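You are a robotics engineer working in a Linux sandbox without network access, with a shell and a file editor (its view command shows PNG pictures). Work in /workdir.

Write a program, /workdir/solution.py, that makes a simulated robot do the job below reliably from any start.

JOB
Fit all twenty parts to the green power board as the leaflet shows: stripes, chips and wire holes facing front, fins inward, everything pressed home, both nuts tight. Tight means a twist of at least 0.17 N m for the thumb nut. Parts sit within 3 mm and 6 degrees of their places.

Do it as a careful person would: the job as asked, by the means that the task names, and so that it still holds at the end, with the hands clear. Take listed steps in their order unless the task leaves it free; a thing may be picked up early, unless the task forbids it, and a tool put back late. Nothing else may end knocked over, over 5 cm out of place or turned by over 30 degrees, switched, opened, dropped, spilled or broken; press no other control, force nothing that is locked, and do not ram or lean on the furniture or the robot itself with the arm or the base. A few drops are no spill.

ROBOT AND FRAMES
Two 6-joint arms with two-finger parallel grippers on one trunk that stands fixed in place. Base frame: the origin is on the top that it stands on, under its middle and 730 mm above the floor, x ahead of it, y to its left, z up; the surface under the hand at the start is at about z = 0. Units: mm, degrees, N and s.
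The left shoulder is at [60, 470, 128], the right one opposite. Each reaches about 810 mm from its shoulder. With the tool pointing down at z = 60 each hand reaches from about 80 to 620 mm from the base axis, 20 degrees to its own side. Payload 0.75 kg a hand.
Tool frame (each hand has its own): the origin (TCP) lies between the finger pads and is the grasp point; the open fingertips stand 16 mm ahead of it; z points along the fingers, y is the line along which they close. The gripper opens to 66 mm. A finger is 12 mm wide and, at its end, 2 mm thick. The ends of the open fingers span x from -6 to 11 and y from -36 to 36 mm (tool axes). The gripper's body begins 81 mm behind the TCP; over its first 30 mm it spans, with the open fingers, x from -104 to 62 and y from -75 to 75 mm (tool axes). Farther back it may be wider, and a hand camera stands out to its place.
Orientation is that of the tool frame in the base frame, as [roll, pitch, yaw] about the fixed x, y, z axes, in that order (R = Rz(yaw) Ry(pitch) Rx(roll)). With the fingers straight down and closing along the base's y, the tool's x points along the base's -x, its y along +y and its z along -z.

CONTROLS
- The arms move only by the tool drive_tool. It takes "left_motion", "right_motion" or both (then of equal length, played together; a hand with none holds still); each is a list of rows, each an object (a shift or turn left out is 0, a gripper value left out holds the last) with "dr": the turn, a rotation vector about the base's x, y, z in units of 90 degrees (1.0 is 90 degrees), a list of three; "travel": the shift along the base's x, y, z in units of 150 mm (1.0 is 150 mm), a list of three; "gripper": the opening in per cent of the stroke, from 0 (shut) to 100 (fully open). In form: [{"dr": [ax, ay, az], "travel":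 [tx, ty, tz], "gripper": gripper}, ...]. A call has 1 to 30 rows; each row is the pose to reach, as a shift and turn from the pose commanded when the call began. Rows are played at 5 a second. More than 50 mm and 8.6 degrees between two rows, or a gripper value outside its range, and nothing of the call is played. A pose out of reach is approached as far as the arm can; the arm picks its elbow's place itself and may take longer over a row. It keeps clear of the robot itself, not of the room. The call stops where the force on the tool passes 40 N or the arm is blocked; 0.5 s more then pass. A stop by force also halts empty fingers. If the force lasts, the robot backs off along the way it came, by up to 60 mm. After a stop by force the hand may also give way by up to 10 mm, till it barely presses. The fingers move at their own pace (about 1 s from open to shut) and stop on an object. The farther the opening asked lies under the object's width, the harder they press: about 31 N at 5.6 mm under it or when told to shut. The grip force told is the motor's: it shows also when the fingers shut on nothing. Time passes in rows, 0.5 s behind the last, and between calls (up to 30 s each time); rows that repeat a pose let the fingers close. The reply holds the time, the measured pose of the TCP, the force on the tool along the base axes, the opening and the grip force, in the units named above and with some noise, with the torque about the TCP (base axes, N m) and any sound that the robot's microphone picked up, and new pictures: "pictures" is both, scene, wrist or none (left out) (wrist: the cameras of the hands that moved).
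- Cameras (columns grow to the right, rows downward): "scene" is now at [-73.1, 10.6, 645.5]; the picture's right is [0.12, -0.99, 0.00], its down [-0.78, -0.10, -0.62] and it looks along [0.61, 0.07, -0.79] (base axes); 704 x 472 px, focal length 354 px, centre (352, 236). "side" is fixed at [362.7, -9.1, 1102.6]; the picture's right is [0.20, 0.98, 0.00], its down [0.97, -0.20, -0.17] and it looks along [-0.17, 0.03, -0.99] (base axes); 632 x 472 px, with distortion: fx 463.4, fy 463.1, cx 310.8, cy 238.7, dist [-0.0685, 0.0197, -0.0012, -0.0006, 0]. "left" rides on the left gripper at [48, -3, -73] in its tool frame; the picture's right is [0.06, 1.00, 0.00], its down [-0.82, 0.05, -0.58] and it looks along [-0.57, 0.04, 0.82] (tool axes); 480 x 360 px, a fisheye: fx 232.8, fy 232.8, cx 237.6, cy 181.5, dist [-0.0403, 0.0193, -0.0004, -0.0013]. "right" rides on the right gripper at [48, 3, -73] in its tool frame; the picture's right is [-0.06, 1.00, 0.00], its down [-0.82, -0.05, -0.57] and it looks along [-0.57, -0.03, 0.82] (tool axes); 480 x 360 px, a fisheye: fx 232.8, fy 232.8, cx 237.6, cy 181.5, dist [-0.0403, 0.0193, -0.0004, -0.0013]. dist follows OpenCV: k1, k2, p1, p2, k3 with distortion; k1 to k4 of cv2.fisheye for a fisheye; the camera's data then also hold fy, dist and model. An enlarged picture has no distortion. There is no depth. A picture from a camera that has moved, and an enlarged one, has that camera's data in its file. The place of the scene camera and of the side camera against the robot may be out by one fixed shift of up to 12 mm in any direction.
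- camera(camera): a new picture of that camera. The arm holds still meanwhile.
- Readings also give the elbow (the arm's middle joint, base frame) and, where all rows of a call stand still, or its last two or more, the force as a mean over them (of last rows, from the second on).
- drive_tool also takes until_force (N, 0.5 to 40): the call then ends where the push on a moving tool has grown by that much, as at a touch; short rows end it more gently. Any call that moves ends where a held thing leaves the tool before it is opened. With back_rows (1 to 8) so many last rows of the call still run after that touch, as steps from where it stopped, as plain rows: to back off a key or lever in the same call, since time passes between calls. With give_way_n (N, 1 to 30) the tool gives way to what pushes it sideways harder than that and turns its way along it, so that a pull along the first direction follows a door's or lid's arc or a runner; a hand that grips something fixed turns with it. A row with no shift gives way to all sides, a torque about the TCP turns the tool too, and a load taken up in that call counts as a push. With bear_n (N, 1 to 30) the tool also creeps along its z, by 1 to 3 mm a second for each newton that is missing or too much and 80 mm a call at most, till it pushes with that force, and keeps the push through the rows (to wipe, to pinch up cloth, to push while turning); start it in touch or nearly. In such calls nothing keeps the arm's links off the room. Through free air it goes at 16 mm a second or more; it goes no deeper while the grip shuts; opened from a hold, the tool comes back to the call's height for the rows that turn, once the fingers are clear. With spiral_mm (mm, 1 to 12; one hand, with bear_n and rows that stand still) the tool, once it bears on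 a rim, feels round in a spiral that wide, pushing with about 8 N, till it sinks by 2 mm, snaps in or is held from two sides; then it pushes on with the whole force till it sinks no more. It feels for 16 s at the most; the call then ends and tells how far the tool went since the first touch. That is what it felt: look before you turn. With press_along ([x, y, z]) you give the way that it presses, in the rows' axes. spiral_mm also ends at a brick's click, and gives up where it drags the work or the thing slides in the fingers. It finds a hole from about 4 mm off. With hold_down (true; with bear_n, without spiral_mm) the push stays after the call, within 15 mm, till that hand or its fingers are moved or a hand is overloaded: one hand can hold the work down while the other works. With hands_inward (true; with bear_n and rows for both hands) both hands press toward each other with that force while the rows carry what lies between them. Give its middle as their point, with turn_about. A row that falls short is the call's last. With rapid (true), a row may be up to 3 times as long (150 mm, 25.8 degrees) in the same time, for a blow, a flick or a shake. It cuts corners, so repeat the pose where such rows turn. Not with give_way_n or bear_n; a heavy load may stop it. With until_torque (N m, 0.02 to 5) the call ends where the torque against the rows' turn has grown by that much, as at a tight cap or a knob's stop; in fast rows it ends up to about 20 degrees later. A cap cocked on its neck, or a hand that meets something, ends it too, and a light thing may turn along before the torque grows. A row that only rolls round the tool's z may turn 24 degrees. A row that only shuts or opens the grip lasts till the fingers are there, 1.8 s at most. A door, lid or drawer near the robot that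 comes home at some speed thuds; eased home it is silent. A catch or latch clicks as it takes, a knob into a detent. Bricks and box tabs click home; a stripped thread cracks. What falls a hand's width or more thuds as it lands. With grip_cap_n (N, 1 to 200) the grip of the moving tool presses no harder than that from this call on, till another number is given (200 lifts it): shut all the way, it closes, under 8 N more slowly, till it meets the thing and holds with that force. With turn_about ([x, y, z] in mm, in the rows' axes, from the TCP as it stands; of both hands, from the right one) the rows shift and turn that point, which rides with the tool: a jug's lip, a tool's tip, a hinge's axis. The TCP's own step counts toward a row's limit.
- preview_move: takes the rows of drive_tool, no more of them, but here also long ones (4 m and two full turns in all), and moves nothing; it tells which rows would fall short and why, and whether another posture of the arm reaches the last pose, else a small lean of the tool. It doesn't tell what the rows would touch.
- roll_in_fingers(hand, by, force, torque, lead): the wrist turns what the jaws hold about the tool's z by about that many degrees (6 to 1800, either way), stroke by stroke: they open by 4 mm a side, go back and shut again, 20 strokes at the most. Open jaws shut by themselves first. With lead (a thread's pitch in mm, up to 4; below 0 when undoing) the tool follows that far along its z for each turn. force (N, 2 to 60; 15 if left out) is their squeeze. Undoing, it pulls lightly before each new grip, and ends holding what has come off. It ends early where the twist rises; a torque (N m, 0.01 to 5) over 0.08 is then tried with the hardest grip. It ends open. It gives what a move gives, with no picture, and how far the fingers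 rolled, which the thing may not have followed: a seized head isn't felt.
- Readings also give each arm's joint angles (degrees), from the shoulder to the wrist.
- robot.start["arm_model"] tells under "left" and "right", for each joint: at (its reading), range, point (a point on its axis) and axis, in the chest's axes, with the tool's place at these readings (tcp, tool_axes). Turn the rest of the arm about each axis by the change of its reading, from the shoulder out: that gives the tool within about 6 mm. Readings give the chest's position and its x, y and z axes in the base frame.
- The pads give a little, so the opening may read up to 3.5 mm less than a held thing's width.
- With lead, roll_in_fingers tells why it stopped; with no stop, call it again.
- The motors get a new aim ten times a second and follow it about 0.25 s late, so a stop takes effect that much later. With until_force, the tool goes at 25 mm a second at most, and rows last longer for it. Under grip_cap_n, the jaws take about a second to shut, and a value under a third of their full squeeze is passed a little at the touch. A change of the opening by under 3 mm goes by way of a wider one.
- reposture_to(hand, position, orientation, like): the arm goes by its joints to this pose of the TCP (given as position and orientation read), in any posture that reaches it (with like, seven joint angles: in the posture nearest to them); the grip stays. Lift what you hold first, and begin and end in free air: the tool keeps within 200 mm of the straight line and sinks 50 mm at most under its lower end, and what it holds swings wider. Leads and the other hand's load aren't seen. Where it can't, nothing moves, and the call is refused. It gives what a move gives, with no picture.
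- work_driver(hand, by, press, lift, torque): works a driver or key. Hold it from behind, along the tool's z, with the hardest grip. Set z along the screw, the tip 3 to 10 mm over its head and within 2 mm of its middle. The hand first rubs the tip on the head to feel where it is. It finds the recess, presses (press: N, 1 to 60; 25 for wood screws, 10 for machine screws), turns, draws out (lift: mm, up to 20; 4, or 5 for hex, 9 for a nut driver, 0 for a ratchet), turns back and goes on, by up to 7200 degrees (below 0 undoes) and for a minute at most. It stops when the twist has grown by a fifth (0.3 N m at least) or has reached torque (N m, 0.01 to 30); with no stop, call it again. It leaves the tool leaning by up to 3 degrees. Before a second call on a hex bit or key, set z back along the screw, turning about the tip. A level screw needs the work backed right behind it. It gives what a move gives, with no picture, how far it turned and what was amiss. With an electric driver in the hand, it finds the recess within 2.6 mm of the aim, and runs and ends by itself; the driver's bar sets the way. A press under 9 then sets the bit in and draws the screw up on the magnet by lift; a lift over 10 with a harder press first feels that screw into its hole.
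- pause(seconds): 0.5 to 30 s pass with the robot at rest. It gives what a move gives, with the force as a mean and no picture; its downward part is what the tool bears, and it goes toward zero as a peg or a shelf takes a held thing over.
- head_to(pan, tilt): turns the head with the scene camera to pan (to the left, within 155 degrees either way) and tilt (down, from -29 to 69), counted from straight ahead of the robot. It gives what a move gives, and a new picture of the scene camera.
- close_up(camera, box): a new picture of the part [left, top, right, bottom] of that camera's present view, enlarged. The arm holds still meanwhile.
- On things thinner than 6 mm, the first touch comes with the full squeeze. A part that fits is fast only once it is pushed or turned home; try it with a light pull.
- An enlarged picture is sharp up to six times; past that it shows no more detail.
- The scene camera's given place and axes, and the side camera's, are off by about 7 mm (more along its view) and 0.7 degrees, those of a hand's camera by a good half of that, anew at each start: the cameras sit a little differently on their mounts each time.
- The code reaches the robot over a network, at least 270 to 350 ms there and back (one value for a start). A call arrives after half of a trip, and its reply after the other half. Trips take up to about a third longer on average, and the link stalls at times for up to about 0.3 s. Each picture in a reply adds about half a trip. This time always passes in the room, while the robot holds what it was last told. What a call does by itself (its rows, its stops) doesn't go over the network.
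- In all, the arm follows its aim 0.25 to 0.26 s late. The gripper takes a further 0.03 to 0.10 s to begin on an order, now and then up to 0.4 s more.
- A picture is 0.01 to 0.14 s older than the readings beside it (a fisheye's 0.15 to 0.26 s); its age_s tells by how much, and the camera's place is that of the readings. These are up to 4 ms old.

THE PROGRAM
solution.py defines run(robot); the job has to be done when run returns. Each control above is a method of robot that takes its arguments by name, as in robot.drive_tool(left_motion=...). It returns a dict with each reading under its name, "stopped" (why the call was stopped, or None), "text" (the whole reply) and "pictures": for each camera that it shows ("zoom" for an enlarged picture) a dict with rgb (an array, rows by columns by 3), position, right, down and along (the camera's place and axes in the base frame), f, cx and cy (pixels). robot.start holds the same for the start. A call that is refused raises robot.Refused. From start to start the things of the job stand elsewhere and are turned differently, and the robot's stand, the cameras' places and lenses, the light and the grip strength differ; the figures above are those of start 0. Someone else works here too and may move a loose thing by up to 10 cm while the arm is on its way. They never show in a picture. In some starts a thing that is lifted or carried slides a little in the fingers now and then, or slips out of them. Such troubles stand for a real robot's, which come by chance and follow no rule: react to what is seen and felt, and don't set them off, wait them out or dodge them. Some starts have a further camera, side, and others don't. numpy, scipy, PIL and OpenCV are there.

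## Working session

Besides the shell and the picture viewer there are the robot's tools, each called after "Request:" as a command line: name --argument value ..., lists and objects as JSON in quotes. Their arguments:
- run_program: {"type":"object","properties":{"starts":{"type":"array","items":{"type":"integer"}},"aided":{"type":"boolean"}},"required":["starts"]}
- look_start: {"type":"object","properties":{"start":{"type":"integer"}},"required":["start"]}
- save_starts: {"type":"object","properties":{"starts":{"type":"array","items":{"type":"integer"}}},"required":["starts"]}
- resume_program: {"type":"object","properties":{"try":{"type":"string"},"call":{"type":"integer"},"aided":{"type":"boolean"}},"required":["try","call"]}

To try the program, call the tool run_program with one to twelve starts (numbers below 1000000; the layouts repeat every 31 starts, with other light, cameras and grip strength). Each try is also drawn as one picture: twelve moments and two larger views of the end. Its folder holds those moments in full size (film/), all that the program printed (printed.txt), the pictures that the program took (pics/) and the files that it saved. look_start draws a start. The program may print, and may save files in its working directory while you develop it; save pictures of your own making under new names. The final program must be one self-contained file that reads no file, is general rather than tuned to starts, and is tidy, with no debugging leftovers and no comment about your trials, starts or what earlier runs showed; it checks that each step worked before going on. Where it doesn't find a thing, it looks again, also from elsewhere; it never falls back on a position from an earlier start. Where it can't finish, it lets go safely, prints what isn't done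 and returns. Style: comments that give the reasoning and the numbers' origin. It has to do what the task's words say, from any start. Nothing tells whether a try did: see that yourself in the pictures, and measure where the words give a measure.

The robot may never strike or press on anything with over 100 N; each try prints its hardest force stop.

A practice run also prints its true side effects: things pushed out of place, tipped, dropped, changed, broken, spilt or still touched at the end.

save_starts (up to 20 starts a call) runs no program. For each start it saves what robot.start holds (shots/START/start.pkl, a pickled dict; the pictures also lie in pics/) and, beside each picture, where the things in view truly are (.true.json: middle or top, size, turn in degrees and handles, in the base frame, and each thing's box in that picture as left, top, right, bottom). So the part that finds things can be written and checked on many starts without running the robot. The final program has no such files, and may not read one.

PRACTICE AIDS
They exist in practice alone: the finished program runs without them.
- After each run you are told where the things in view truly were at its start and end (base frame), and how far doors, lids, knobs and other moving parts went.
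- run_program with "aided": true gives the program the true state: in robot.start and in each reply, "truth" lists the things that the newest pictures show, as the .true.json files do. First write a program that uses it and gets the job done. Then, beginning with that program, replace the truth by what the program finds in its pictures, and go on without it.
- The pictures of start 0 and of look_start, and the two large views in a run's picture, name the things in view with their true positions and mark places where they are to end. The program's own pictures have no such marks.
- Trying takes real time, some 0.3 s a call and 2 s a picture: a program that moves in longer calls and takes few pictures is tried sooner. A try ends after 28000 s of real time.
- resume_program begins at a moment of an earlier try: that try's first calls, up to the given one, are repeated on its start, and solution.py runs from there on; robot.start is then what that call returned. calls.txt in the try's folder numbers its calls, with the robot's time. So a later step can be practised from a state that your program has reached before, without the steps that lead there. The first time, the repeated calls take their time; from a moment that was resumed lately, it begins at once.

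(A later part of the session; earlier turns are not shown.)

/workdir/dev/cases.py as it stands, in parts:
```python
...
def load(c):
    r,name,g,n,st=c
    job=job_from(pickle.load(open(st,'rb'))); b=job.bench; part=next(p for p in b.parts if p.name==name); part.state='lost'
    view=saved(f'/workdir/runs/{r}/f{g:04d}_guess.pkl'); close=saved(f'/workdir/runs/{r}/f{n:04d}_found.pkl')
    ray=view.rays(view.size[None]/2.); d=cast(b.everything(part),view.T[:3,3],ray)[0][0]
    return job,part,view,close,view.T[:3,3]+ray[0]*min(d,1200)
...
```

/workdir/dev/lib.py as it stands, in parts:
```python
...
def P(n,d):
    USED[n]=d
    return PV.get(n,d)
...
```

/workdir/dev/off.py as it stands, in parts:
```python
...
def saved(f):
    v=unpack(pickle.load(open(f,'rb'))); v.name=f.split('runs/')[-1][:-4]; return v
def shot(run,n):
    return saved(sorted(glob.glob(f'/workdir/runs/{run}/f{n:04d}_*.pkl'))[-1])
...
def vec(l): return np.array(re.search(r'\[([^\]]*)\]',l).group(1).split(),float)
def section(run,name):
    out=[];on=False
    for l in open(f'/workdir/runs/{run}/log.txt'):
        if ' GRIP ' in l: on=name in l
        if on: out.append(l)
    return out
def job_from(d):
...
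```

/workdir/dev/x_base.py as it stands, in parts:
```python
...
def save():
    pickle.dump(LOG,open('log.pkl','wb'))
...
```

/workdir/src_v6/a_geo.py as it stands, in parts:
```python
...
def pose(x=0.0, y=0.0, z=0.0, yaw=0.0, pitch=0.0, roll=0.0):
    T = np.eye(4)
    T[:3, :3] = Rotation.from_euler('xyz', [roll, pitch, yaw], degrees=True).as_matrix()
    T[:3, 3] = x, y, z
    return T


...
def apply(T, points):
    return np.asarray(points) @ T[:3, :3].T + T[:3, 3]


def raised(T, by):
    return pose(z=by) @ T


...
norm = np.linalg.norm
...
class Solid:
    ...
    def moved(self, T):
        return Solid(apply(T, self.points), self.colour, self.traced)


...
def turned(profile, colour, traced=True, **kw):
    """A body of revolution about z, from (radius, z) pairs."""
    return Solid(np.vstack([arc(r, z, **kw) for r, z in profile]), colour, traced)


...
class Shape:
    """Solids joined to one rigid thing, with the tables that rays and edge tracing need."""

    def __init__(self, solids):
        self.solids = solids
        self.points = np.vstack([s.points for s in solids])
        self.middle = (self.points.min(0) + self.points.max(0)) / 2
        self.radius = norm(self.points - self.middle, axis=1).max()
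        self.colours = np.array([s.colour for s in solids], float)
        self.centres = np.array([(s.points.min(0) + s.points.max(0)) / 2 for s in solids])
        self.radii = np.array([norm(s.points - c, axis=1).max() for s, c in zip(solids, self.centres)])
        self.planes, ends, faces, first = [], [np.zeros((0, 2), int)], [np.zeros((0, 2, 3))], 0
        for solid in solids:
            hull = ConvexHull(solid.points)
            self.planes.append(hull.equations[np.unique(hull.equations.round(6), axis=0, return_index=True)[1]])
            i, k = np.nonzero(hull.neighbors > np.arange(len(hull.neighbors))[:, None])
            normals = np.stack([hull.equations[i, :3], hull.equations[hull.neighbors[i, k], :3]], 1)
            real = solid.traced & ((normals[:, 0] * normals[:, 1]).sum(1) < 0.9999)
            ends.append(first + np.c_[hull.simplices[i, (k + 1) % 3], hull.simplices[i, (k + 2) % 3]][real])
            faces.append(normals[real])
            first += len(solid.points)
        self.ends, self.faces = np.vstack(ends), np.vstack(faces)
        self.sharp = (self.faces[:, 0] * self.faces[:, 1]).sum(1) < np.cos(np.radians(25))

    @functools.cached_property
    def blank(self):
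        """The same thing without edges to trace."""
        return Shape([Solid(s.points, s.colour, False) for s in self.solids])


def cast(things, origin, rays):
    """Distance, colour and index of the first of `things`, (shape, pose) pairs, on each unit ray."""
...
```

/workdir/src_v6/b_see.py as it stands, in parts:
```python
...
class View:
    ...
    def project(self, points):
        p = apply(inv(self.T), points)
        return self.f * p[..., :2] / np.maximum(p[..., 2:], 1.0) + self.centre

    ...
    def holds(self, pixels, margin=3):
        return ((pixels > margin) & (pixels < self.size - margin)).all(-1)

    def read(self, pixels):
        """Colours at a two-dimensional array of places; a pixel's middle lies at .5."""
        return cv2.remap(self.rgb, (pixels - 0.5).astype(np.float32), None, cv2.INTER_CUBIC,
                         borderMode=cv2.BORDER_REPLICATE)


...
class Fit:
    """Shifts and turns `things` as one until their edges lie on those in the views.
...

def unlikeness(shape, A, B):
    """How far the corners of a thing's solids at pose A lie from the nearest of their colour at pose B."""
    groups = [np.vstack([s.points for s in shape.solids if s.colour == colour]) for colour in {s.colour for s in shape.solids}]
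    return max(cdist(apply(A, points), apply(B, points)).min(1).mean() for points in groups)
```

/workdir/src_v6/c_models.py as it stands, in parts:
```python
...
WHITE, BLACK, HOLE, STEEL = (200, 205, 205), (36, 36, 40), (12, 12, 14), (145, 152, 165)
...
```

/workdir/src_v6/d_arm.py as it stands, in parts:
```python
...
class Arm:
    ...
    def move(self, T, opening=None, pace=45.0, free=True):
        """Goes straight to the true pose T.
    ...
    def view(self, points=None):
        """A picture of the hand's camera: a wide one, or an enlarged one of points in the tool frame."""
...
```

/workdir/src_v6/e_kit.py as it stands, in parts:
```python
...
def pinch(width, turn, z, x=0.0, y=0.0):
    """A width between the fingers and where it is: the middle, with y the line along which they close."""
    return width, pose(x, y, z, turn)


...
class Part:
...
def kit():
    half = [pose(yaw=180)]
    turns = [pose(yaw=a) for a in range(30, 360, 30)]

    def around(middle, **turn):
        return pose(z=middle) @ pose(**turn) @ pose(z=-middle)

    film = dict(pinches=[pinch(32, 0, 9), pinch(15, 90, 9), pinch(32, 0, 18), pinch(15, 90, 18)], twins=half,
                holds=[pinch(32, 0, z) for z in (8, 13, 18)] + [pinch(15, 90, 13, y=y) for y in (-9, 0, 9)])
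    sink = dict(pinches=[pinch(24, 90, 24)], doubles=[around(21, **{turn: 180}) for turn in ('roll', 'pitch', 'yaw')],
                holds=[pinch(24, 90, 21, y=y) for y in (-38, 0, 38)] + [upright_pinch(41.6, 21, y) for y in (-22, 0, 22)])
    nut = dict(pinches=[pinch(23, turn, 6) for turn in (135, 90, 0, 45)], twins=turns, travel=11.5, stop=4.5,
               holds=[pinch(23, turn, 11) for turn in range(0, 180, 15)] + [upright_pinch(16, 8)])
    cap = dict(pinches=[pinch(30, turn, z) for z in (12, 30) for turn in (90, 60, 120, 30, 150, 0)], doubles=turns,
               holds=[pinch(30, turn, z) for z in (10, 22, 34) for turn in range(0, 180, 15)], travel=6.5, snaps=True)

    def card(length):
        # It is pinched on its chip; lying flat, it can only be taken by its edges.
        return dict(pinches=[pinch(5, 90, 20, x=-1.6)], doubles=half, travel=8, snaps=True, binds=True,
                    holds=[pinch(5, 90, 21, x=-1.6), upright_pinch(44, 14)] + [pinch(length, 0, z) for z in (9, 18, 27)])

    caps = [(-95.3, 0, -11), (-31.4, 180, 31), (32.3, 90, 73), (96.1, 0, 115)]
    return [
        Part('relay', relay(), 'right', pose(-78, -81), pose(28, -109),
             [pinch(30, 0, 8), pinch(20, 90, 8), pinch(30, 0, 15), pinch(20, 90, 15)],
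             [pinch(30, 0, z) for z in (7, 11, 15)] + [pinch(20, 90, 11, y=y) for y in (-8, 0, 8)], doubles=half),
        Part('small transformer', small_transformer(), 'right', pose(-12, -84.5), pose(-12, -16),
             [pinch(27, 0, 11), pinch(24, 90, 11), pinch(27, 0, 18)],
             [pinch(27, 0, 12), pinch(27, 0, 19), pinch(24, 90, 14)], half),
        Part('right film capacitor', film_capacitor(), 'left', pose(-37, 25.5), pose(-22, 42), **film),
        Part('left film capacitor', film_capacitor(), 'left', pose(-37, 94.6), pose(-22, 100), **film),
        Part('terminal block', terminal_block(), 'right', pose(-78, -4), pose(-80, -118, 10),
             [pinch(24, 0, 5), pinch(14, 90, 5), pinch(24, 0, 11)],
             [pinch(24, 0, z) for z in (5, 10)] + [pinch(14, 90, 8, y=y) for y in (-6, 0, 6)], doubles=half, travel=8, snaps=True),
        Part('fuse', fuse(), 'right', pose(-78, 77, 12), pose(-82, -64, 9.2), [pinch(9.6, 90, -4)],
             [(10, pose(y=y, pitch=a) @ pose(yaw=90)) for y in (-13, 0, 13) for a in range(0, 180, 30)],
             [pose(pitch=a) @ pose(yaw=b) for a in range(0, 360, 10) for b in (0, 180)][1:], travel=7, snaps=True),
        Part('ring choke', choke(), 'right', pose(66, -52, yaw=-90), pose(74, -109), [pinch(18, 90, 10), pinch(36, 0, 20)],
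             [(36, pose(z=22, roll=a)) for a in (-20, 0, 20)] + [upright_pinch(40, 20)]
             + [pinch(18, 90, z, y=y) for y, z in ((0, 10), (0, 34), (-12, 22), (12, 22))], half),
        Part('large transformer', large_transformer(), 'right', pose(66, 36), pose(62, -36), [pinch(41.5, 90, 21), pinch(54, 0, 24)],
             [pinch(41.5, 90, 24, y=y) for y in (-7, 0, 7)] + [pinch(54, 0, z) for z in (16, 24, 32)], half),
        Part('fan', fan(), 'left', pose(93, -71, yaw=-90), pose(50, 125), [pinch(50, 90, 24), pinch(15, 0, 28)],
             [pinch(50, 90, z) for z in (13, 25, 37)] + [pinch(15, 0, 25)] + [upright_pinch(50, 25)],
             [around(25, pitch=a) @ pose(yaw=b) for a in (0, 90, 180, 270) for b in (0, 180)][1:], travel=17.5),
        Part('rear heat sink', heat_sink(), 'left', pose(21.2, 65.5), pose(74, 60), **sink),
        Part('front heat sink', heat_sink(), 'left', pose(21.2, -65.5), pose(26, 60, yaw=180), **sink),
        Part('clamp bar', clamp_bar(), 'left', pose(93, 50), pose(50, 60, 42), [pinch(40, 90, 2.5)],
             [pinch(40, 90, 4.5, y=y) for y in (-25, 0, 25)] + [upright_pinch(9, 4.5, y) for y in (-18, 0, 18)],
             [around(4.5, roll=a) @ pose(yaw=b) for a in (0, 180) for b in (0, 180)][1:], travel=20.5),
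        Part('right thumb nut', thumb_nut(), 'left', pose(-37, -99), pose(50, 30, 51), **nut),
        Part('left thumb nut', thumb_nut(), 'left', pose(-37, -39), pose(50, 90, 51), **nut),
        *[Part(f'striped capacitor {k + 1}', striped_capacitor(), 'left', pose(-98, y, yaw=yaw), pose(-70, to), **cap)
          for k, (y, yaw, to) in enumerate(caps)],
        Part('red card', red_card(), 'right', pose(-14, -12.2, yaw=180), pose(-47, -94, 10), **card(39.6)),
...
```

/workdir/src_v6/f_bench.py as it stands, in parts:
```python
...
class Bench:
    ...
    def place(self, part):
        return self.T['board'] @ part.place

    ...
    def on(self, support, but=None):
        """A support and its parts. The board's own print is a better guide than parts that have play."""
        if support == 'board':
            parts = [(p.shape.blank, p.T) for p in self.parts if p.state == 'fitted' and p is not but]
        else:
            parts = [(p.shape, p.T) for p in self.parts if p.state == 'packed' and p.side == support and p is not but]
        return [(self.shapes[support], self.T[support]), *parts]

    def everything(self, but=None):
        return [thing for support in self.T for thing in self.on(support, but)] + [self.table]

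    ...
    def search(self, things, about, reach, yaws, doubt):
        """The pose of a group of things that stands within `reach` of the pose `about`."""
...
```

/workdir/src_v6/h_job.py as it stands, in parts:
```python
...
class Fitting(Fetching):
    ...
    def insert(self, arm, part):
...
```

View /workdir/tmp/m.png

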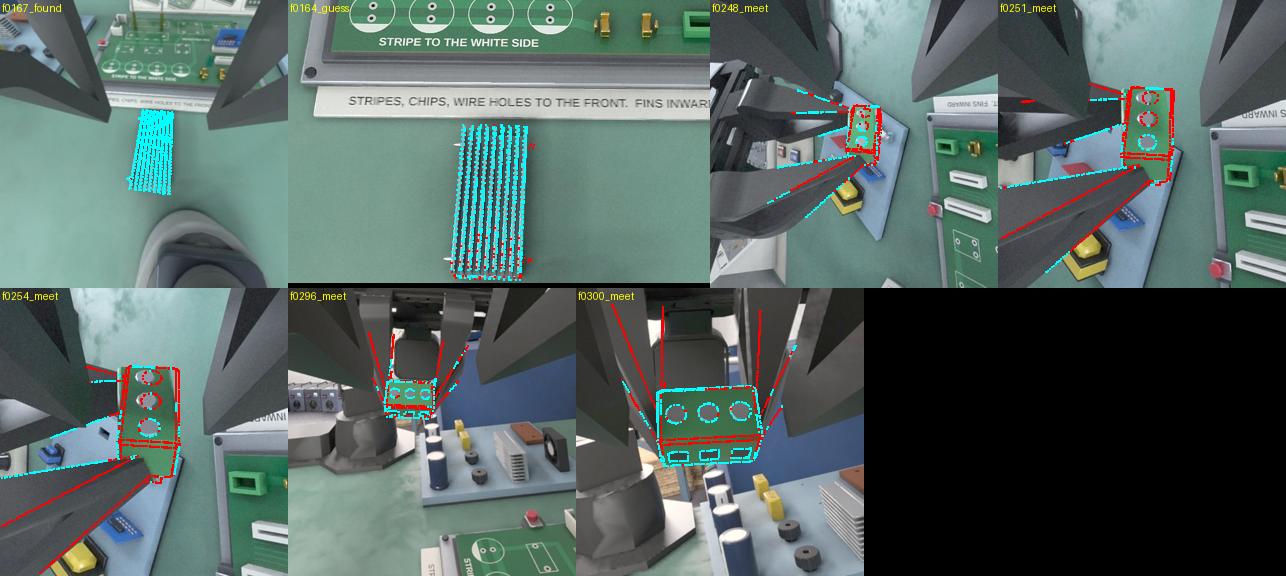

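```bash
cd /workdir; sed -n 20,201p src/a_geo.py; sed -n 1,110p src/c_models.py; grep -n "def table" -A12 src/c_models.py
```

```text
    T[:3, 3] = x, y, z
    return T


def step(d):
    """The pose of a shift d[:3] and a rotation vector d[3:]."""
    T = np.eye(4)
    T[:3, :3] = Rotation.from_rotvec(d[3:], degrees=True).as_matrix()
    T[:3, 3] = d[:3]
    return T


def unstep(T):
    return np.r_[T[:3, 3], Rotation.from_matrix(T[:3, :3]).as_rotvec(degrees=True)]


def apply(T, points):
    return np.asarray(points) @ T[:3, :3].T + T[:3, 3]


def raised(T, by):
    return pose(z=by) @ T


def yaw_of(T):
    return np.degrees(np.arctan2(T[1, 0], T[0, 0]))


def angle_between(A, B):
    return norm(unstep(inv(A) @ B)[3:])


def slant(a, b):
    """The angle between two unit vectors."""
    return np.degrees(np.arccos(np.clip(np.dot(a, b), -1, 1)))


def wrap(angle, period=360.0):
    return (angle + period / 2) % period - period / 2


inv = np.linalg.inv
norm = np.linalg.norm


# ------------------------------------------------------------------------------------------------
# Things are modelled as coloured convex solids; prints and holes are very flat solids on top.
# ------------------------------------------------------------------------------------------------

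class Solid:
    """The convex hull of some points. One that isn't `traced` only hides what lies behind it."""

    def __init__(self, points, colour, traced=True):
        self.points, self.colour, self.traced = np.asarray(points, float), colour, traced

    def moved(self, T):
        return Solid(apply(T, self.points), self.colour, self.traced)


def box(x, y, z, colour, bevel=0.0, traced=True):
    """A box over three ranges (a number r stands for -r to r), its edges cut off by `bevel`."""
    spans = np.array([(-s, s) if np.isscalar(s) else s for s in (x, y, z)], float)
    middle, half = spans.mean(1), np.abs(spans[:, 1] - spans[:, 0]) / 2
    corners = np.array(list(itertools.product((-1, 1), repeat=3)))
    cuts = 1 - np.eye(3) if bevel else np.zeros((1, 3))
    return Solid(np.vstack([middle + corners * (half - bevel * c) for c in cuts]), colour, traced)


def arc(radius, z, start=0.0, end=360.0, sides=48):
    a = np.radians(np.linspace(start, end, sides, endpoint=end - start < 360))
    return np.c_[radius * np.cos(a), radius * np.sin(a), np.full(sides, z)]


def turned(profile, colour, traced=True, **kw):
    """A body of revolution about z, from (radius, z) pairs."""
    return Solid(np.vstack([arc(r, z, **kw) for r, z in profile]), colour, traced)


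def flat(outline, colour, layer=1):
    """A print on a level face: a pyramid so low that only its rim shows as an edge."""
    rim = np.asarray(outline, float) + (0, 0, 0.004 * layer)
    return Solid(np.vstack([rim, rim.mean(0) + (0, 0, 0.003)]), colour)


def disc(x, y, z, radius, colour, layer=1):
    return flat(arc(radius, z, sides=32) + (x, y, 0), colour, layer)


def patch(x, y, z, half_x, half_y, colour, layer=1):
    return flat([(x + i * half_x, y + j * half_y, z) for i in (-1, 1) for j in (-1, 1)], colour, layer)


class Shape:
    """Solids joined to one rigid thing, with the tables that rays and edge tracing need."""

    def __init__(self, solids):
        self.solids = solids
        self.points = np.vstack([s.points for s in solids])
        self.middle = (self.points.min(0) + self.points.max(0)) / 2
        self.radius = norm(self.points - self.middle, axis=1).max()
        self.colours = np.array([s.colour for s in solids], float)
        self.centres = np.array([(s.points.min(0) + s.points.max(0)) / 2 for s in solids])
        self.radii = np.array([norm(s.points - c, axis=1).max() for s, c in zip(solids, self.centres)])
        self.planes, ends, faces, first = [], [np.zeros((0, 2), int)], [np.zeros((0, 2, 3))], 0
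        for solid in solids:
            hull = ConvexHull(solid.points)
            self.planes.append(hull.equations[np.unique(hull.equations.round(6), axis=0, return_index=True)[1]])
            i, k = np.nonzero(hull.neighbors > np.arange(len(hull.neighbors))[:, None])
            normals = np.stack([hull.equations[i, :3], hull.equations[hull.neighbors[i, k], :3]], 1)
            real = solid.traced & ((normals[:, 0] * normals[:, 1]).sum(1) < 0.9999)
            ends.append(first + np.c_[hull.simplices[i, (k + 1) % 3], hull.simplices[i, (k + 2) % 3]][real])
            faces.append(normals[real])
            first += len(solid.points)
        self.ends, self.faces = np.vstack(ends), np.vstack(faces)
        self.sharp = (self.faces[:, 0] * self.faces[:, 1]).sum(1) < np.cos(np.radians(25))

    def blank(self):
        """The same thing without edges to trace."""
        return Shape([Solid(s.points, s.colour, False) for s in self.solids])


def cast(things, origin, rays):
    """Distance, colour and index of the first of `things`, (shape, pose) pairs, on each unit ray."""
    distance = np.full(len(rays), np.inf)
    colour, which = np.full((len(rays), 3), np.nan), np.full(len(rays), -1)
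    for index, (shape, T) in enumerate(things):
        o, d = apply(inv(T), origin), rays @ T[:3, :3]
        centres = shape.centres - o
        passes = (centres ** 2).sum(1)[:, None] - (centres @ d.T) ** 2 < shape.radii[:, None] ** 2
        for k in np.nonzero(passes.any(1))[0]:
            near, planes = np.nonzero(passes[k])[0], shape.planes[k]
            slope = d[near] @ planes[:, :3].T
            t = -(planes[:, :3] @ o + planes[:, 3]) / np.where(slope == 0, 1e-12, slope)
            enter, leave = np.where(slope < 0, t, 0).max(1), np.where(slope >= 0, t, np.inf).min(1)
            hit = (enter < leave) & (enter < distance[near])
            distance[near[hit]], colour[near[hit]], which[near[hit]] = enter[hit], shape.colours[k], index
    return distance, colour, which


def gap(points, things):
    """The least distance of the points from `things`, rather too small than too large."""
    least = 30.0
    for shape, T in things:
        local = apply(inv(T), points)
        for k in np.nonzero(cdist(shape.centres, local).min(1) < shape.radii + least)[0]:
            planes, own = shape.planes[k], shape.solids[k].points
            from_box = norm(local - np.clip(local, own.min(0), own.max(0)), axis=1)
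            from_faces = (local @ planes[:, :3].T + planes[:, 3]).max(1)
            least = min(least, np.where(from_box > 0, np.maximum(from_box, from_faces), from_faces).min())
    return least


def corners(shape, T, margin=0.0):
    low, high = shape.points.min(0) - margin, shape.points.max(0) + margin
    return apply(T, list(itertools.product(*zip(low, high))))


def ways_to_lie(shape):
    """Poses with the thing's middle over the origin and its lowest point at z = 0, and whether it
    would rest so by itself. They lie about 25 degrees apart, since it may also lean on something."""
    faces = ConvexHull(shape.points - shape.middle).equations
    feet = -faces[:, 3:] * faces[:, :3]
    rests = faces[(feet @ faces[:, :3].T + faces[:, 3]).max(1) < 0.3]
    others = np.random.default_rng(0).normal(size=(600, 3))
    kept, ways = np.zeros((0, 3)), []
    for k, down in enumerate([*rests[np.argsort(-rests[:, 3]), :3], *others / norm(others, axis=1)[:, None]]):
        if (kept @ down < np.cos(np.radians(22))).all():
            kept = np.vstack([kept, down])
            across = np.cross(down, np.eye(3)[np.argmin(np.abs(down))])
            T = np.eye(4)
            T[:3, :3] = across / norm(across), np.cross(across, down) / norm(across), -down
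            T = T @ pose(*-shape.middle)
            ways.append((raised(T, -apply(T, shape.points)[:, 2].min()), k < len(rests)))
    return ways


def skin(solids, parts=7):
    """Points spread over the faces of the solids."""
    shares = np.array([(i, j, parts - i - j) for i in range(parts + 1) for j in range(parts + 1 - i)]) / parts
    points = [(shares @ s.points[ConvexHull(s.points).simplices]).reshape(-1, 3) for s in solids]
    return np.unique(np.vstack(points).round(1), axis=0)
# ------------------------------------------------------------------------------------------------
# The kit. Sizes were measured from enlarged pictures taken from several sides. The board's frame
# lies in the middle of its top face, x to the back and y to the left. A part's frame lies in the
# middle of the face that it stands on, and is parallel to the board's once the part is fitted.
# ------------------------------------------------------------------------------------------------

GREEN, FOAM, TABLE, SHADE = (40, 92, 58), (105, 140, 168), (68, 108, 94), (70, 75, 85)
WHITE, BLACK, HOLE, STEEL = (200, 205, 205), (36, 36, 40), (12, 12, 14), (145, 152, 165)
YELLOW, BLUE, NAVY, RED = (185, 165, 35), (35, 75, 160), (38, 46, 85), (150, 42, 48)
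LIME, BROWN, BRASS, COPPER = (48, 140, 70), (128, 64, 40), (120, 100, 25), (150, 95, 50)


# Where the pins of each kind of part stand, and so its holes in the board.
PINS = {'relay': [(6, 11), (-6, 11), (0, -11)], 'film': [(0, -13.5), (0, 13.5)], 'striped': [(-5, 0), (5, 0)],
        'small': list(itertools.product((-10, 10), (-8, 8))), 'large': list(itertools.product((-17, 17), (-15, 15))),
        'choke': [(0, -12), (0, 12)], 'sink': [(0, -36), (0, 36)]}


def pins(kind):
    return [turned([(P('pin.r', 1.1), 0), (P('pin.r', 1.1), -5), (0.4, -6)], STEEL, sides=16).moved(pose(x, y)) for x, y in PINS[kind]]


def relay():
    return [box(P('relay.x', 10), P('relay.y', 15), (0, P('relay.h', 22)), BLACK, P('relay.b', 1)), *pins('relay')]


def film_capacitor():
    return [box(P('film.x', 7.5), P('film.y', 16), (0, P('film.h', 25)), YELLOW, P('film.b', 1)), *pins('film')]


def large_transformer():
    top = P('lT.h', 44)
    return [box(P('lT.bx', 20), P('lT.by', 20), (0, P('lT.bh', 4)), BLACK, P('lT.bb', 0.6)),
            box(P('lT.x', 9), P('lT.y', 26.7), (P('lT.z', 4), top - 0.2), BLACK, P('lT.b', 1)),
            box(P('lT.tx', 6), P('lT.ty', 27), (4, top), YELLOW, 0.2),
            box(P('lT.cx', 22), P('lT.cy', 18), (P('lT.c0', 11), P('lT.c1', 36)), YELLOW, P('lT.cb', 4)), *pins('large')]


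def small_transformer():
    top = P('sT.h', 25)
    return [box(P('sT.bx', 12.5), P('sT.by', 11), (0, P('sT.bh', 3)), BLACK, P('sT.bb', 0.6)),
            box(P('sT.x', 5.5), P('sT.y', 13.2), (P('sT.z', 3), top - 0.2), BLACK, P('sT.b', 1)),
            box(P('sT.tx', 3.5), P('sT.ty', 13.5), (3, top), BLUE, 0.2),
            box(P('sT.cx', 12), P('sT.cy', 9), (P('sT.c0', 7), P('sT.c1', 20)), BLUE, P('sT.cb', 2.5)), *pins('small')]


def choke():
    r, w, b, inner = P('chk.r', 17.8), P('chk.w', 9), P('chk.b', 1.5), P('chk.i', 7)
    loop = [(r, w - b), (r - b, w), (inner + b, w), (inner, w - b)]
    wire = Solid([(x, j * P('chk.t', 0.7), k * z) for x, z in loop for j in (-1, 1) for k in (-1, 1)], COPPER)
    ring = [wire.moved(pose(yaw=P('chk.a', 0) * 3 + k * 360 / 22)) for k in range(22)]
    ring.append(turned([(P('chk.cr', 16.3), k * P('chk.cw', 7.5)) for k in (-1, 1)], (60, 115, 75), traced=False))
    return [box(P('chk.bx', 10), P('chk.by', 16), (0, P('chk.bh', 3)), WHITE, P('chk.bb', 0.6)),
            *[s.moved(pose(0, 0, P('chk.z', 21), pitch=90)) for s in ring], *pins('choke')]


def striped_capacitor():
    r, h, b, s = P('cap.r', 15), P('cap.h', 45), P('cap.b', 1.2), P('cap.s', 26)
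    stripe = [(r + 0.1, P('cap.s0', 3)), (r + 0.1, h - b), (r - b + 0.1, h + 0.05)]
    return [turned([(r, 0), (r, h - b), (r - b, h)], NAVY),
            turned(stripe, WHITE, start=180 - s, end=180 + s, sides=8),
            flat(np.vstack([arc(r - b + 0.1, h + 0.05, 180 - s, 180 + s, 8), [(-1, 0, h + 0.05)]]), WHITE),
            disc(0, 0, h + 0.06, P('cap.d', 11.5), (170, 174, 184), 2), *pins('striped')]


def heat_sink():
    """Nine fins towards -x, with shade between their tips; the two transistors sit on the back."""
    y, h, back, thick = P('hs.y', 45), P('hs.h', 42), P('hs.back', 12), P('hs.fin', 1.6)
    lows = np.linspace(P('hs.low', 0.3), h - thick, 9)
    return [box((6, back), y, (lows[0], h), STEEL, 0.3), box((-11, 6), y - 0.3, (1, 41), SHADE, traced=False),
            *[box((P('hs.front', -12), 6 if k in (0, 8) else -11), y, (z, z + thick), STEEL) for k, z in enumerate(lows)],
            *[box((back, P('hs.tx', 16.5)), (k * P('hs.t0', 14), k * P('hs.t1', 30)), (P('hs.tz0', 10), P('hs.tz1', 31)),
                  BLACK, 0.6) for k in (-1, 1)], *pins('sink')]


def fan():
    side = P('fan.w', 7.5)
    hubs = [disc(0, 0, side, P('fan.hub', 8), WHITE).moved(pose(0, 0, 25, roll=r)) for r in (-90, 90)]
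    return [box(P('fan.x', 25), side, (0, P('fan.h', 50)), BLACK), *hubs]


def clamp_bar():
    h = P('bar.h', 9)
    return [box(P('bar.x', 20), P('bar.y', 46), (0, h), BROWN),
            *[disc(0, k * P('bar.hy', 30), h, P('bar.hr', 3), HOLE) for k in (-1, 1)]]


def thumb_nut():
    r, h, b = P('nut.r', 11.2), P('nut.h', 16), P('nut.b', 0.6)
    return [turned([(r, P('nut.z', 6)), (r, h - b), (r - b, h)], BLACK),
            turned([(P('nut.n', 6), 0), (P('nut.n', 6), 6)], BLACK, traced=False),
            disc(0, 0, h, P('nut.hole', 3), HOLE)]


def fuse():
    """Its frame lies in the middle of its axis."""
    r, end, cap = P('fuse.r', 5.1), P('fuse.l', 19), P('fuse.c', 10.5)
    caps = [turned([(r, k * cap), (r, k * (end - 0.9)), (r - 0.9, k * end)], STEEL) for k in (-1, 1)]
    tube = turned([(P('fuse.t', 4.9), -cap), (P('fuse.t', 4.9), cap)], (200, 195, 175))
    return [s.moved(pose(roll=90)) for s in (tube, *caps)]


def terminal_block():
    x, h = P('term.x', 7), P('term.h', 16)
    wires = [patch(0, k * P('term.p', 7.6), x, P('term.wh', 3), P('term.ww', 2.5), HOLE).moved(pose(0, 0, P('term.wz', 6), pitch=-90))
             for k in (-1, 0, 1)]
    screws = [disc(P('term.sx', 0), k * P('term.p', 7.6), h + P('term.sz', 0.3), P('term.sr', 2.3), STEEL) for k in (-1, 0, 1)]
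    return [box(x, P('term.y', 12.5), (0, h), LIME, P('term.b', 0.8)), box(P('term.tx', 4), P('term.ty', 9.5), (P('term.tz', -8), 0), LIME), *wires, *screws]


205:def table():
206-    """As much of its top as the hands reach, in the base frame."""
207-    return [box((60, 640), 600, (-20, 0), TABLE, traced=False)]
```

```bash
cd /workdir; python - <<'E'
s=open('src/b_see.py').read()
s=s.replace('''def unlikeness(''','''def pin_marks(view, shape, T, others):
    """For each pin that the pose puts in sight, how plainly a thin streak shows there, as a log contrast."""
    pins = [k for k, solid in enumerate(shape.solids) if solid.colour == STEEL and shape.centres[k, 2] < -2]
    eye, marks = view.T[:3, 3], []
    for k in pins:
        points = apply(T, shape.centres[k] + [(0, 0, z) for z in (-1.5, -0.5, 0.5)])
        rays = view.rays(view.project(points))
        across = np.cross(T[:3, 2], rays[0])
        pixels = view.project(points[:, None] + np.arange(-3, 3.1, 0.25)[:, None] * across / norm(across))
        front = cast([(shape.without(tuple(pins)), T), *others], eye, view.rays(pixels[:, 8:17:4].reshape(-1, 2)))[0]
        if view.holds(pixels).all() and front.min() > norm(points - eye, axis=1).max():
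            logs = np.log(np.maximum(view.read(pixels), 0).mean(0) + 12)
            left, right = logs[7:-7] - logs[:-14], logs[7:-7] - logs[14:]
            marks.append((np.minimum(norm(left, axis=1), norm(right, axis=1)) * ((left * right).sum(1) > 0)).max())
    return np.array(marks)


def unlikeness(''')
open('src/b_see.py','w').write(s)
s=open('src/a_geo.py').read()
s=s.replace('''    @functools.cached_property
    def blank''','''    @functools.lru_cache(maxsize=None)
    def without(self, indices):
        return Shape([s for k, s in enumerate(self.solids) if k not in indices])

    @functools.cached_property
    def blank''')
open('src/a_geo.py','w').write(s)
s=open('src/c_models.py').read()
s=s.replace("""[turned([(P('pin.r', 1.1), 0), (P('pin.r', 1.1), -5), (0.4, -6)], STEEL, sides=16).moved(pose(x, y))""","""[turned([(1, 0), (1, -5), (0.4, -6)], STEEL, traced=False, sides=12).moved(pose(x, y))""")
open('src/c_models.py','w').write(s)
s=open('src/e_kit.py').read()
s=s.replace("""[pinch(20, 90, 11, y=y) for y in (-8, 0, 8)], doubles=half),""","""[pinch(20, 90, 11, y=y) for y in (-8, 0, 8)],
             doubles=[around(11, pitch=a) @ pose(yaw=b) for a in (0, 90, 180, 270) for b in (0, 180)][1:]),""")
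s=s.replace("""pinch(15, 90, 18)], twins=half,
""","""pinch(15, 90, 18)], twins=half,
                doubles=[around(12.5, roll=180)],
""")
open('src/e_kit.py','w').write(s)
E
grep '"relay\|"film\|"cap\.' dev/params.json | tr '\n' ' '; cd dev; cat > pins_eval.py <<'E'
from off import *
import sys
def refit(v,part,known):
    """pose from the saved trace: search ways"""
def hand_pics(run,name):
    L=section(run,name); out=[]
    for a,b in zip(L,L[1:]):
        if ' hold ' in b and 'fit part' in a: out.append((int(b.split()[0]),vec(b)))
    return out
E
python - <<'E'
import sys; sys.path.insert(0,'/workdir/dev')
from off import *
d=pickle.load(open('/workdir/runs/037_start31/f0120_part.pkl','rb')); print(d.keys())
print(glob.glob('/workdir/runs/037_start31/*.state'))
E
```

```text
"cap.b": 1.2, "cap.d": 11.0, "cap.h": 44.5, "cap.r": 15.0, "cap.s": 27.5, "cap.s0": 3.0, "film.h": 25.0, "relay.b": 1.0, "relay.h": 22.0, "relay.x": 10.0, "relay.y": 15.0, dict_keys(['T', 'f', 'centre', 'traces', 'borne', 'rgb'])
['/workdir/runs/037_start31/s0145_dropped9.state', '/workdir/runs/037_start31/s0040_dropped0.state', '/workdir/runs/037_start31/s0100_stray0.state', '/workdir/runs/037_start31/s0053_stray0.state', '/workdir/runs/037_start31/s0196_stray9.state', '/workdir/runs/037_start31/s0160_stray9.state']
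```

```bash
cd /workdir/dev; cat > pins_eval.py <<'E'
from off import *
import sys
def report(tag,job,part,v,T,others):
    rows=[]
    for k,turn in enumerate([np.eye(4),*part.doubles]):
        f=Fit([v],[(part.shape,T@turn)],others,pose(*apply(T,part.shape.middle)),[1,1,1.5,2,2,2]); U=f.move@T@turn
        m=pin_marks(v,part.shape,U,others); rows.append('%d:q%.2f%s'%(k,f.quality,np.round(m,2).tolist() if len(m) else ''))
    print(tag,part.name[:10],' '.join(rows),flush=True)
if sys.argv[1]=='stray':
  for st in sorted(glob.glob('/workdir/runs/03[5-7]_*/s*_stray*.state')):
    k=int(re.search(r'stray(\d+)',st).group(1))
    if k not in (0,2,3,9,10): continue
    run=st.split('/')[-2]; n=int(os.path.basename(st)[1:5]); job=job_from(pickle.load(open(st,'rb'))); part=job.bench.parts[k]
    fs=[f for f in sorted(glob.glob(f'/workdir/runs/{run}/f*_found.pkl')) if int(os.path.basename(f)[1:5])<=n]
    report(f'{run[:3]}_{run[-2:]}:{n}',job,part,saved(fs[-1]),part.T,job.bench.everything(part))
else:
  for run in sys.argv[2:]:
    for k,name in ((0,'relay'),(2,'right film'),(9,'rear heat'),(10,'front heat')):
        L=section(run,name); ns=[]
        for i,l in enumerate(L):
            if ' hold ' in l and 'fit part' in L[i-1]: ns.append(int(l.split()[0]))
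        if not ns: continue
        st=sorted(glob.glob(f'/workdir/runs/{run}/*_before{k}.state')+glob.glob(f'/workdir/runs/{run}/*_stray{k}.state'))[0]
        job=job_from(pickle.load(open(st,'rb'))); part=job.bench.parts[k]; b=job.bench
        for n in ns[-3:-2]:
            v=shot(run,n); others=b.on('board')
            P0=raised(b.place(part),part.travel+24); f=Fit([v],[(part.shape,P0)],others,P0,[7,7,7,2,2,2])
            report(f'{run[:3]}_{run[-2:]}:{n}',job,part,v,f.move@P0,others)
E
python pins_eval.py stray & python pins_eval.py hand 037_start31 036_start3{1,2,3,4,5,6,7,8} > ../tmp/h.txt; wait; cat ../tmp/h.txt
```

```text
036_42:346 rear heat  0:q0.73 1:q0.85[0.5099999904632568, 0.8399999737739563] 2:q0.69[1.090000033378601, 0.5899999737739563] 3:q0.68
036_42:399 rear heat  0:q0.82[0.1899999976158142, 0.38999998569488525] 1:q0.80 2:q0.27 3:q0.36[0.25, 0.2199999988079071]
036_42:427 rear heat  0:q0.69[0.5299999713897705, 0.8500000238418579] 1:q0.72 2:q0.99 3:q0.99[0.8999999761581421, 0.6399999856948853]
036_42:484 rear heat  0:q0.71[0.1599999964237213, 0.17000000178813934] 1:q0.41 2:q0.82 3:q0.78[0.30000001192092896, 0.11999999731779099]
036_42:503 rear heat  0:q0.77 1:q0.78[1.6100000143051147, 0.029999999329447746] 2:q0.61[0.029999999329447746, 0.8600000143051147] 3:q0.72
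036_42:544 rear heat  0:q0.65[0.33000001311302185, 0.20999999344348907] 1:q0.63 2:q0.43 3:q0.51[0.03999999910593033, 0.4000000059604645]
036_42:572 rear heat  0:q0.72[0.10999999940395355, 0.009999999776482582] 1:q0.69 2:q0.90 3:q0.90[0.029999999329447746, 0.10999999940395355]
037_31:53 relay 0:q0.94[0.9300000071525574, 0.9800000190734863, 1.1699999570846558] 1:q0.91[0.9900000095367432, 1.2400000095367432, 0.7300000190734863] 2:q0.75 3:q0.77 4:q0.94[0.019999999552965164] 5:q0.92[0.0] 6:q0.80[0.07000000029802322, 0.05999999865889549, 0.03999999910593033] 7:q0.81[0.05000000074505806, 0.07000000029802322, 0.03999999910593033]
037_31:100 relay 0:q0.92 1:q0.92 2:q0.95[0.0, 0.03999999910593033, 0.0] 3:q0.92[0.0, 0.019999999552965164, 0.0] 4:q0.91[0.03999999910593033, 0.05000000074505806, 0.07000000029802322] 5:q0.92[0.07000000029802322, 0.07000000029802322, 0.009999999776482582] 6:q0.94[1.059999942779541] 7:q0.96[0.6100000143051147]
037_31:160 rear heat  0:q0.92 1:q0.93[0.3199999928474426, 0.6200000047683716] 2:q0.68[0.6399999856948853, 0.36000001430511475] 3:q0.71
037_31:196 rear heat  0:q0.91 1:q0.88[0.6899999976158142, 0.11999999731779099] 2:q0.76[0.11999999731779099, 0.6700000166893005] 3:q0.75
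037_33:139 front heat 0:q0.98 1:q0.91[0.0, 0.0] 2:q0.24[0.009999999776482582, 0.05000000074505806] 3:q0.24
037_33:194 front heat 0:q0.97[0.10999999940395355, 1.2000000476837158] 1:q0.97[0.0, 0.10000000149011612] 2:q0.71[0.14000000059604645, 0.0] 3:q0.72[1.2400000095367432, 0.07000000029802322]
037_35:186 rear heat  0:q0.88 1:q0.80[0.029999999329447746, 0.05000000074505806] 2:q0.19[0.05000000074505806, 0.0] 3:q0.21
037_35:220 rear heat  0:q0.91 1:q0.77[0.009999999776482582, 0.019999999552965164] 2:q0.21[0.019999999552965164, 0.009999999776482582] 3:q0.22
037_35:253 rear heat  0:q0.92 1:q0.78[0.009999999776482582, 0.12999999523162842] 2:q0.20[0.14000000059604645, 0.0] 3:q0.20
037_36:181 left film  0:q0.94[0.33000001311302185, 0.9100000262260437] 1:q0.94[0.029999999329447746, 0.0]
037_38:136 front heat 0:q0.96[0.4399999976158142, 0.5099999904632568] 1:q0.97 2:q0.66[0.0, 0.019999999552965164] 3:q0.70[0.5099999904632568, 0.5799999833106995]
037_42:53 rear heat  0:q1.00[1.2300000190734863, 0.8399999737739563] 1:q0.99[0.07000000029802322, 0.0] 2:q0.68[0.0, 0.05999999865889549] 3:q0.74[0.8500000238418579, 1.2300000190734863]
037_42:88 rear heat  0:q0.98[0.20000000298023224, 0.30000001192092896] 1:q0.98[0.009999999776482582, 0.15000000596046448] 2:q0.71[0.10000000149011612, 0.009999999776482582] 3:q0.73[0.5299999713897705, 0.23999999463558197]
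037_42:143 rear heat  0:q0.98[0.30000001192092896, 0.5799999833106995] 1:q0.98[0.03999999910593033, 0.10999999940395355] 2:q0.73[0.14000000059604645, 0.019999999552965164] 3:q0.71[0.7699999809265137, 0.3100000023841858]
037_31:115 relay 0:q0.71 1:q0.74 2:q0.66[0.8399999737739563, 0.47999998927116394, 0.20999999344348907] 3:q0.64[0.46000000834465027, 1.2599999904632568, 1.5299999713897705] 4:q0.73[0.10999999940395355, 0.03999999910593033, 0.0] 5:q0.73[0.0, 0.07000000029802322, 0.07999999821186066] 6:q0.63[0.6600000262260437] 7:q0.64[1.309999942779541]
037_31:211 rear heat  0:q0.81 1:q0.80[0.699999988079071, 1.100000023841858] 2:q0.76[1.090000033378601, 0.550000011920929] 3:q0.74
036_38:317 rear heat  0:q0.69 1:q0.70[0.0, 0.0] 2:q0.67[0.029999999329447746, 0.0] 3:q0.66
```

```bash
cd /workdir/dev; python - <<'E'
from off import *
v=shot('037_start38',167)
for p in [(200,208),(170,216),(148,240),(138,275),(240,222),(262,260),(205,228),(175,245),(245,250)]:
    px=480-np.array(p)/0.6; r=v.rays(px[None])[0]; e=v.T[:3,3]
    print(p,[(e+r*(z-e[2])/r[2]).round()[:2] for z in (0,20,60)])
print(v.T[:3,3])
E
sed -n '/^def board/,/^def /p' ../src/c_models.py; cat plan.py; python - <<'E'
from PIL import Image
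im=Image.open('/workdir/start0/pics/000_side.png'); im.resize((1264,944)).save('/workdir/tmp/m.png')
E
```

```text
(200, 208) [array([51., -8.]), array([53., -3.]), array([57.,  7.])]
(170, 216) [array([41., 25.]), array([45., 27.]), array([51., 30.])]
(148, 240) [array([22., 47.]), array([27., 47.]), array([37., 45.])]
(138, 275) [array([-1., 54.]), array([ 6., 53.]), array([21., 50.])]
(240, 222) [array([ 42., -50.]), array([ 45., -41.]), array([ 52., -23.])]
(262, 260) [array([ 17., -64.]), array([ 22., -53.]), array([ 34., -32.])]
(205, 228) [array([ 35., -12.]), array([39., -7.]), array([46.,  4.])]
(175, 245) [array([20., 20.]), array([26., 22.]), array([36., 26.])]
(245, 250) [array([ 22., -50.]), array([ 27., -40.]), array([ 37., -22.])]
[ 73.08  41.35 199.07]
def board():
    solids = [box(P('pcb.x', 100), P('pcb.y', 140), (-1.6, 0), GREEN),
              box(106, 146, (-10, -2), (60, 62, 68), traced=False),
              box(117, 159, (-22, -11), (105, 112, 125), traced=False),
              box((-139, -117), 150, (-22, -21.5), WHITE, traced=False)]
    line = P('pcb.line', 0.3)

    def pads(x, y, places):
        for dx, dy in places:
            solids.extend([disc(x + dx, y + dy, 0, P('pcb.ring', 3), (165, 170, 170), 3), disc(x + dx, y + dy, 0, P('pcb.hole', 1.55), HOLE, 4)])

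    def printed(x, y, half_x, half_y, places):
        solids.extend([patch(x, y, 0, half_x + line, half_y + line, WHITE), patch(x, y, 0, half_x - line, half_y - line, GREEN, 2)])
        pads(x, y, places)

    for y in (115, 73, 31, -11):
        r = P('pcb.capr', 16)
        solids += [disc(-70, y, 0, r + line, WHITE),
                   flat(arc(r - line, 0, -P('pcb.capa', 125), P('pcb.capa', 125), 32) + (-70, y, 0), GREEN, 2)]
        pads(-70, y, PINS['striped'])
    for y in (100, 42):
        printed(-22, y, P('pcb.fx', 8.5), P('pcb.fy', 17), PINS['film'])
    for x in (26, 74):
        printed(x, 60, P('pcb.hx', 13), P('pcb.hy', 46), PINS['sink'])
    printed(-12, -16, P('pcb.sx', 13.5), P('pcb.sy', 14.5), PINS['small'])
    printed(62, -36, P('pcb.lx', 23), P('pcb.ly', 28), PINS['large'])
    printed(74, -109, P('pcb.cx', 12), P('pcb.cy', 19), PINS['choke'])
    printed(28, -109, P('pcb.rx', 11), P('pcb.ry', 16), PINS['relay'])
    for y in (P('post.y0', 30), P('post.y1', 90)):
        r, h, s, top = P('post.r', 4), P('post.h', 40), P('post.s', 2.5), P('post.top', 62)
        solids += [s.moved(pose(P('post.x', 50), y)) for s in (
            turned([(r, 0), (r, h)], BRASS, sides=6), turned([(s, h), (s, top - s), (0.7 * s, top - 0.3 * s), (0.1, top)], WHITE, sides=16))]
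    for k in (-1, 1):
        x0, x1, x2, y0, y1, h = P('g.x0', 18), P('g.x1', 25.5), P('g.x2', 28.5), P('g.y0', 8), P('g.y1', 11), P('g.h', 14)
        walls = [box((k * x1, k * x2), y1, (0, h), WHITE, P('g.b', 0.7))]
        walls += [box((k * x0, k * x1), (j * y0, j * y1), (0, h), WHITE, P('g.b', 0.7)) for j in (-1, 1)]
        solids += [s.moved(pose(P('g.x', 50), P('g.y', 124))) for s in walls]

    def socket(x, y, half_x, half_y, height, wall_x, wall_y, colour):
        solids.extend([box((x - half_x, x + half_x), (y - half_y, y + half_y), (0, height), colour),
                       patch(x, y, height, half_x - wall_x, half_y - wall_y, np.array(colour) * 0.4)])

    socket(P('sb.x', -14), P('sb.y', -100), P('s.hx', 5), P('sb.hy', 26), P('s.h', 8), P('s.wx', 3.5), P('s.wy', 4), WHITE)
    socket(P('sr.x', -47), P('sr.y', -94), P('s.hx', 5), P('sr.hy', 20), P('s.h', 8), P('s.wx', 3.5), P('s.wy', 4), WHITE)
    socket(P('st.x', -79), P('st.y', -118), P('st.hx', 8), P('st.hy', 13), P('st.h', 9), P('st.wx', 3), P('st.wy', 3), LIME)
    for k in (-1, 1):
        y0, y1, h = P('cl.y0', 11.5), P('cl.y1', 17.5), P('cl.h', 13)
        clip = [box((j * P('cl.x0', 5.3), j * P('cl.x1', 7.3)), (k * y0, k * y1), (0, h), BRASS, 0.4) for j in (-1, 1)]
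        clip += [box(6, (k * y0, k * y1), (0, P('cl.z', 3)), BRASS),
                 box(P('cl.sx', 3), (k * P('cl.s0', 19.6), k * P('cl.s1', 21.6)), (0, P('cl.sh', 10)), BRASS, 0.4)]
        solids += [s.moved(pose(P('cl.x', -79), P('cl.y', -65))) for s in clip]
    for k in (-1, 1):
        solids.append(box(11, (k * 136, k * 158), (-10, P('knob.h', 12)), RED, traced=False))
    return solids


def finger():
from off import *
import time
def tag(g):
    if not g: return "table"
    T=inv(g.twin)@g.pose@TIPS@inv(DOWN); e=Rotation.from_matrix(T[:3,:3]).as_euler('ZYX',degrees=True)
    return '%s%.0f(%d,%d,z%d)%s'%(g.arm.side[0],g.cost,round(e[0]),round(-e[1]),round(T[2,3]),'' if np.allclose(g.twin,np.eye(4)) else 'T')
if __name__=='__main__':
  for s in map(int,sys.argv[1:]):
    run=f'028_start{s}'; old=[re.search(r'\((.*)\)',l).group(1).split(', ')[:2] for l in open(f'/workdir/runs/{run}/log.txt') if ' GRIP ' in l]
    job=job_from(state(run,10 if s!=41 else 5)); b=job.bench; out=[]; t=time.time()
    for p in b.parts: p.T,p.state=b.T[p.side]@p.rest,'packed'
    for k,p in enumerate(b.parts):
        r=next(routes(p,job.arms.values(),b),None)
        out.append(' '.join(map(tag,r)) if r else 'NONE'); p.T,p.state=b.place(p),'fitted'
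    print(s,'%.0fs'%(time.time()-t),' | '.join(out)); print('   old',' '.join(','.join(o) for o in old))
```

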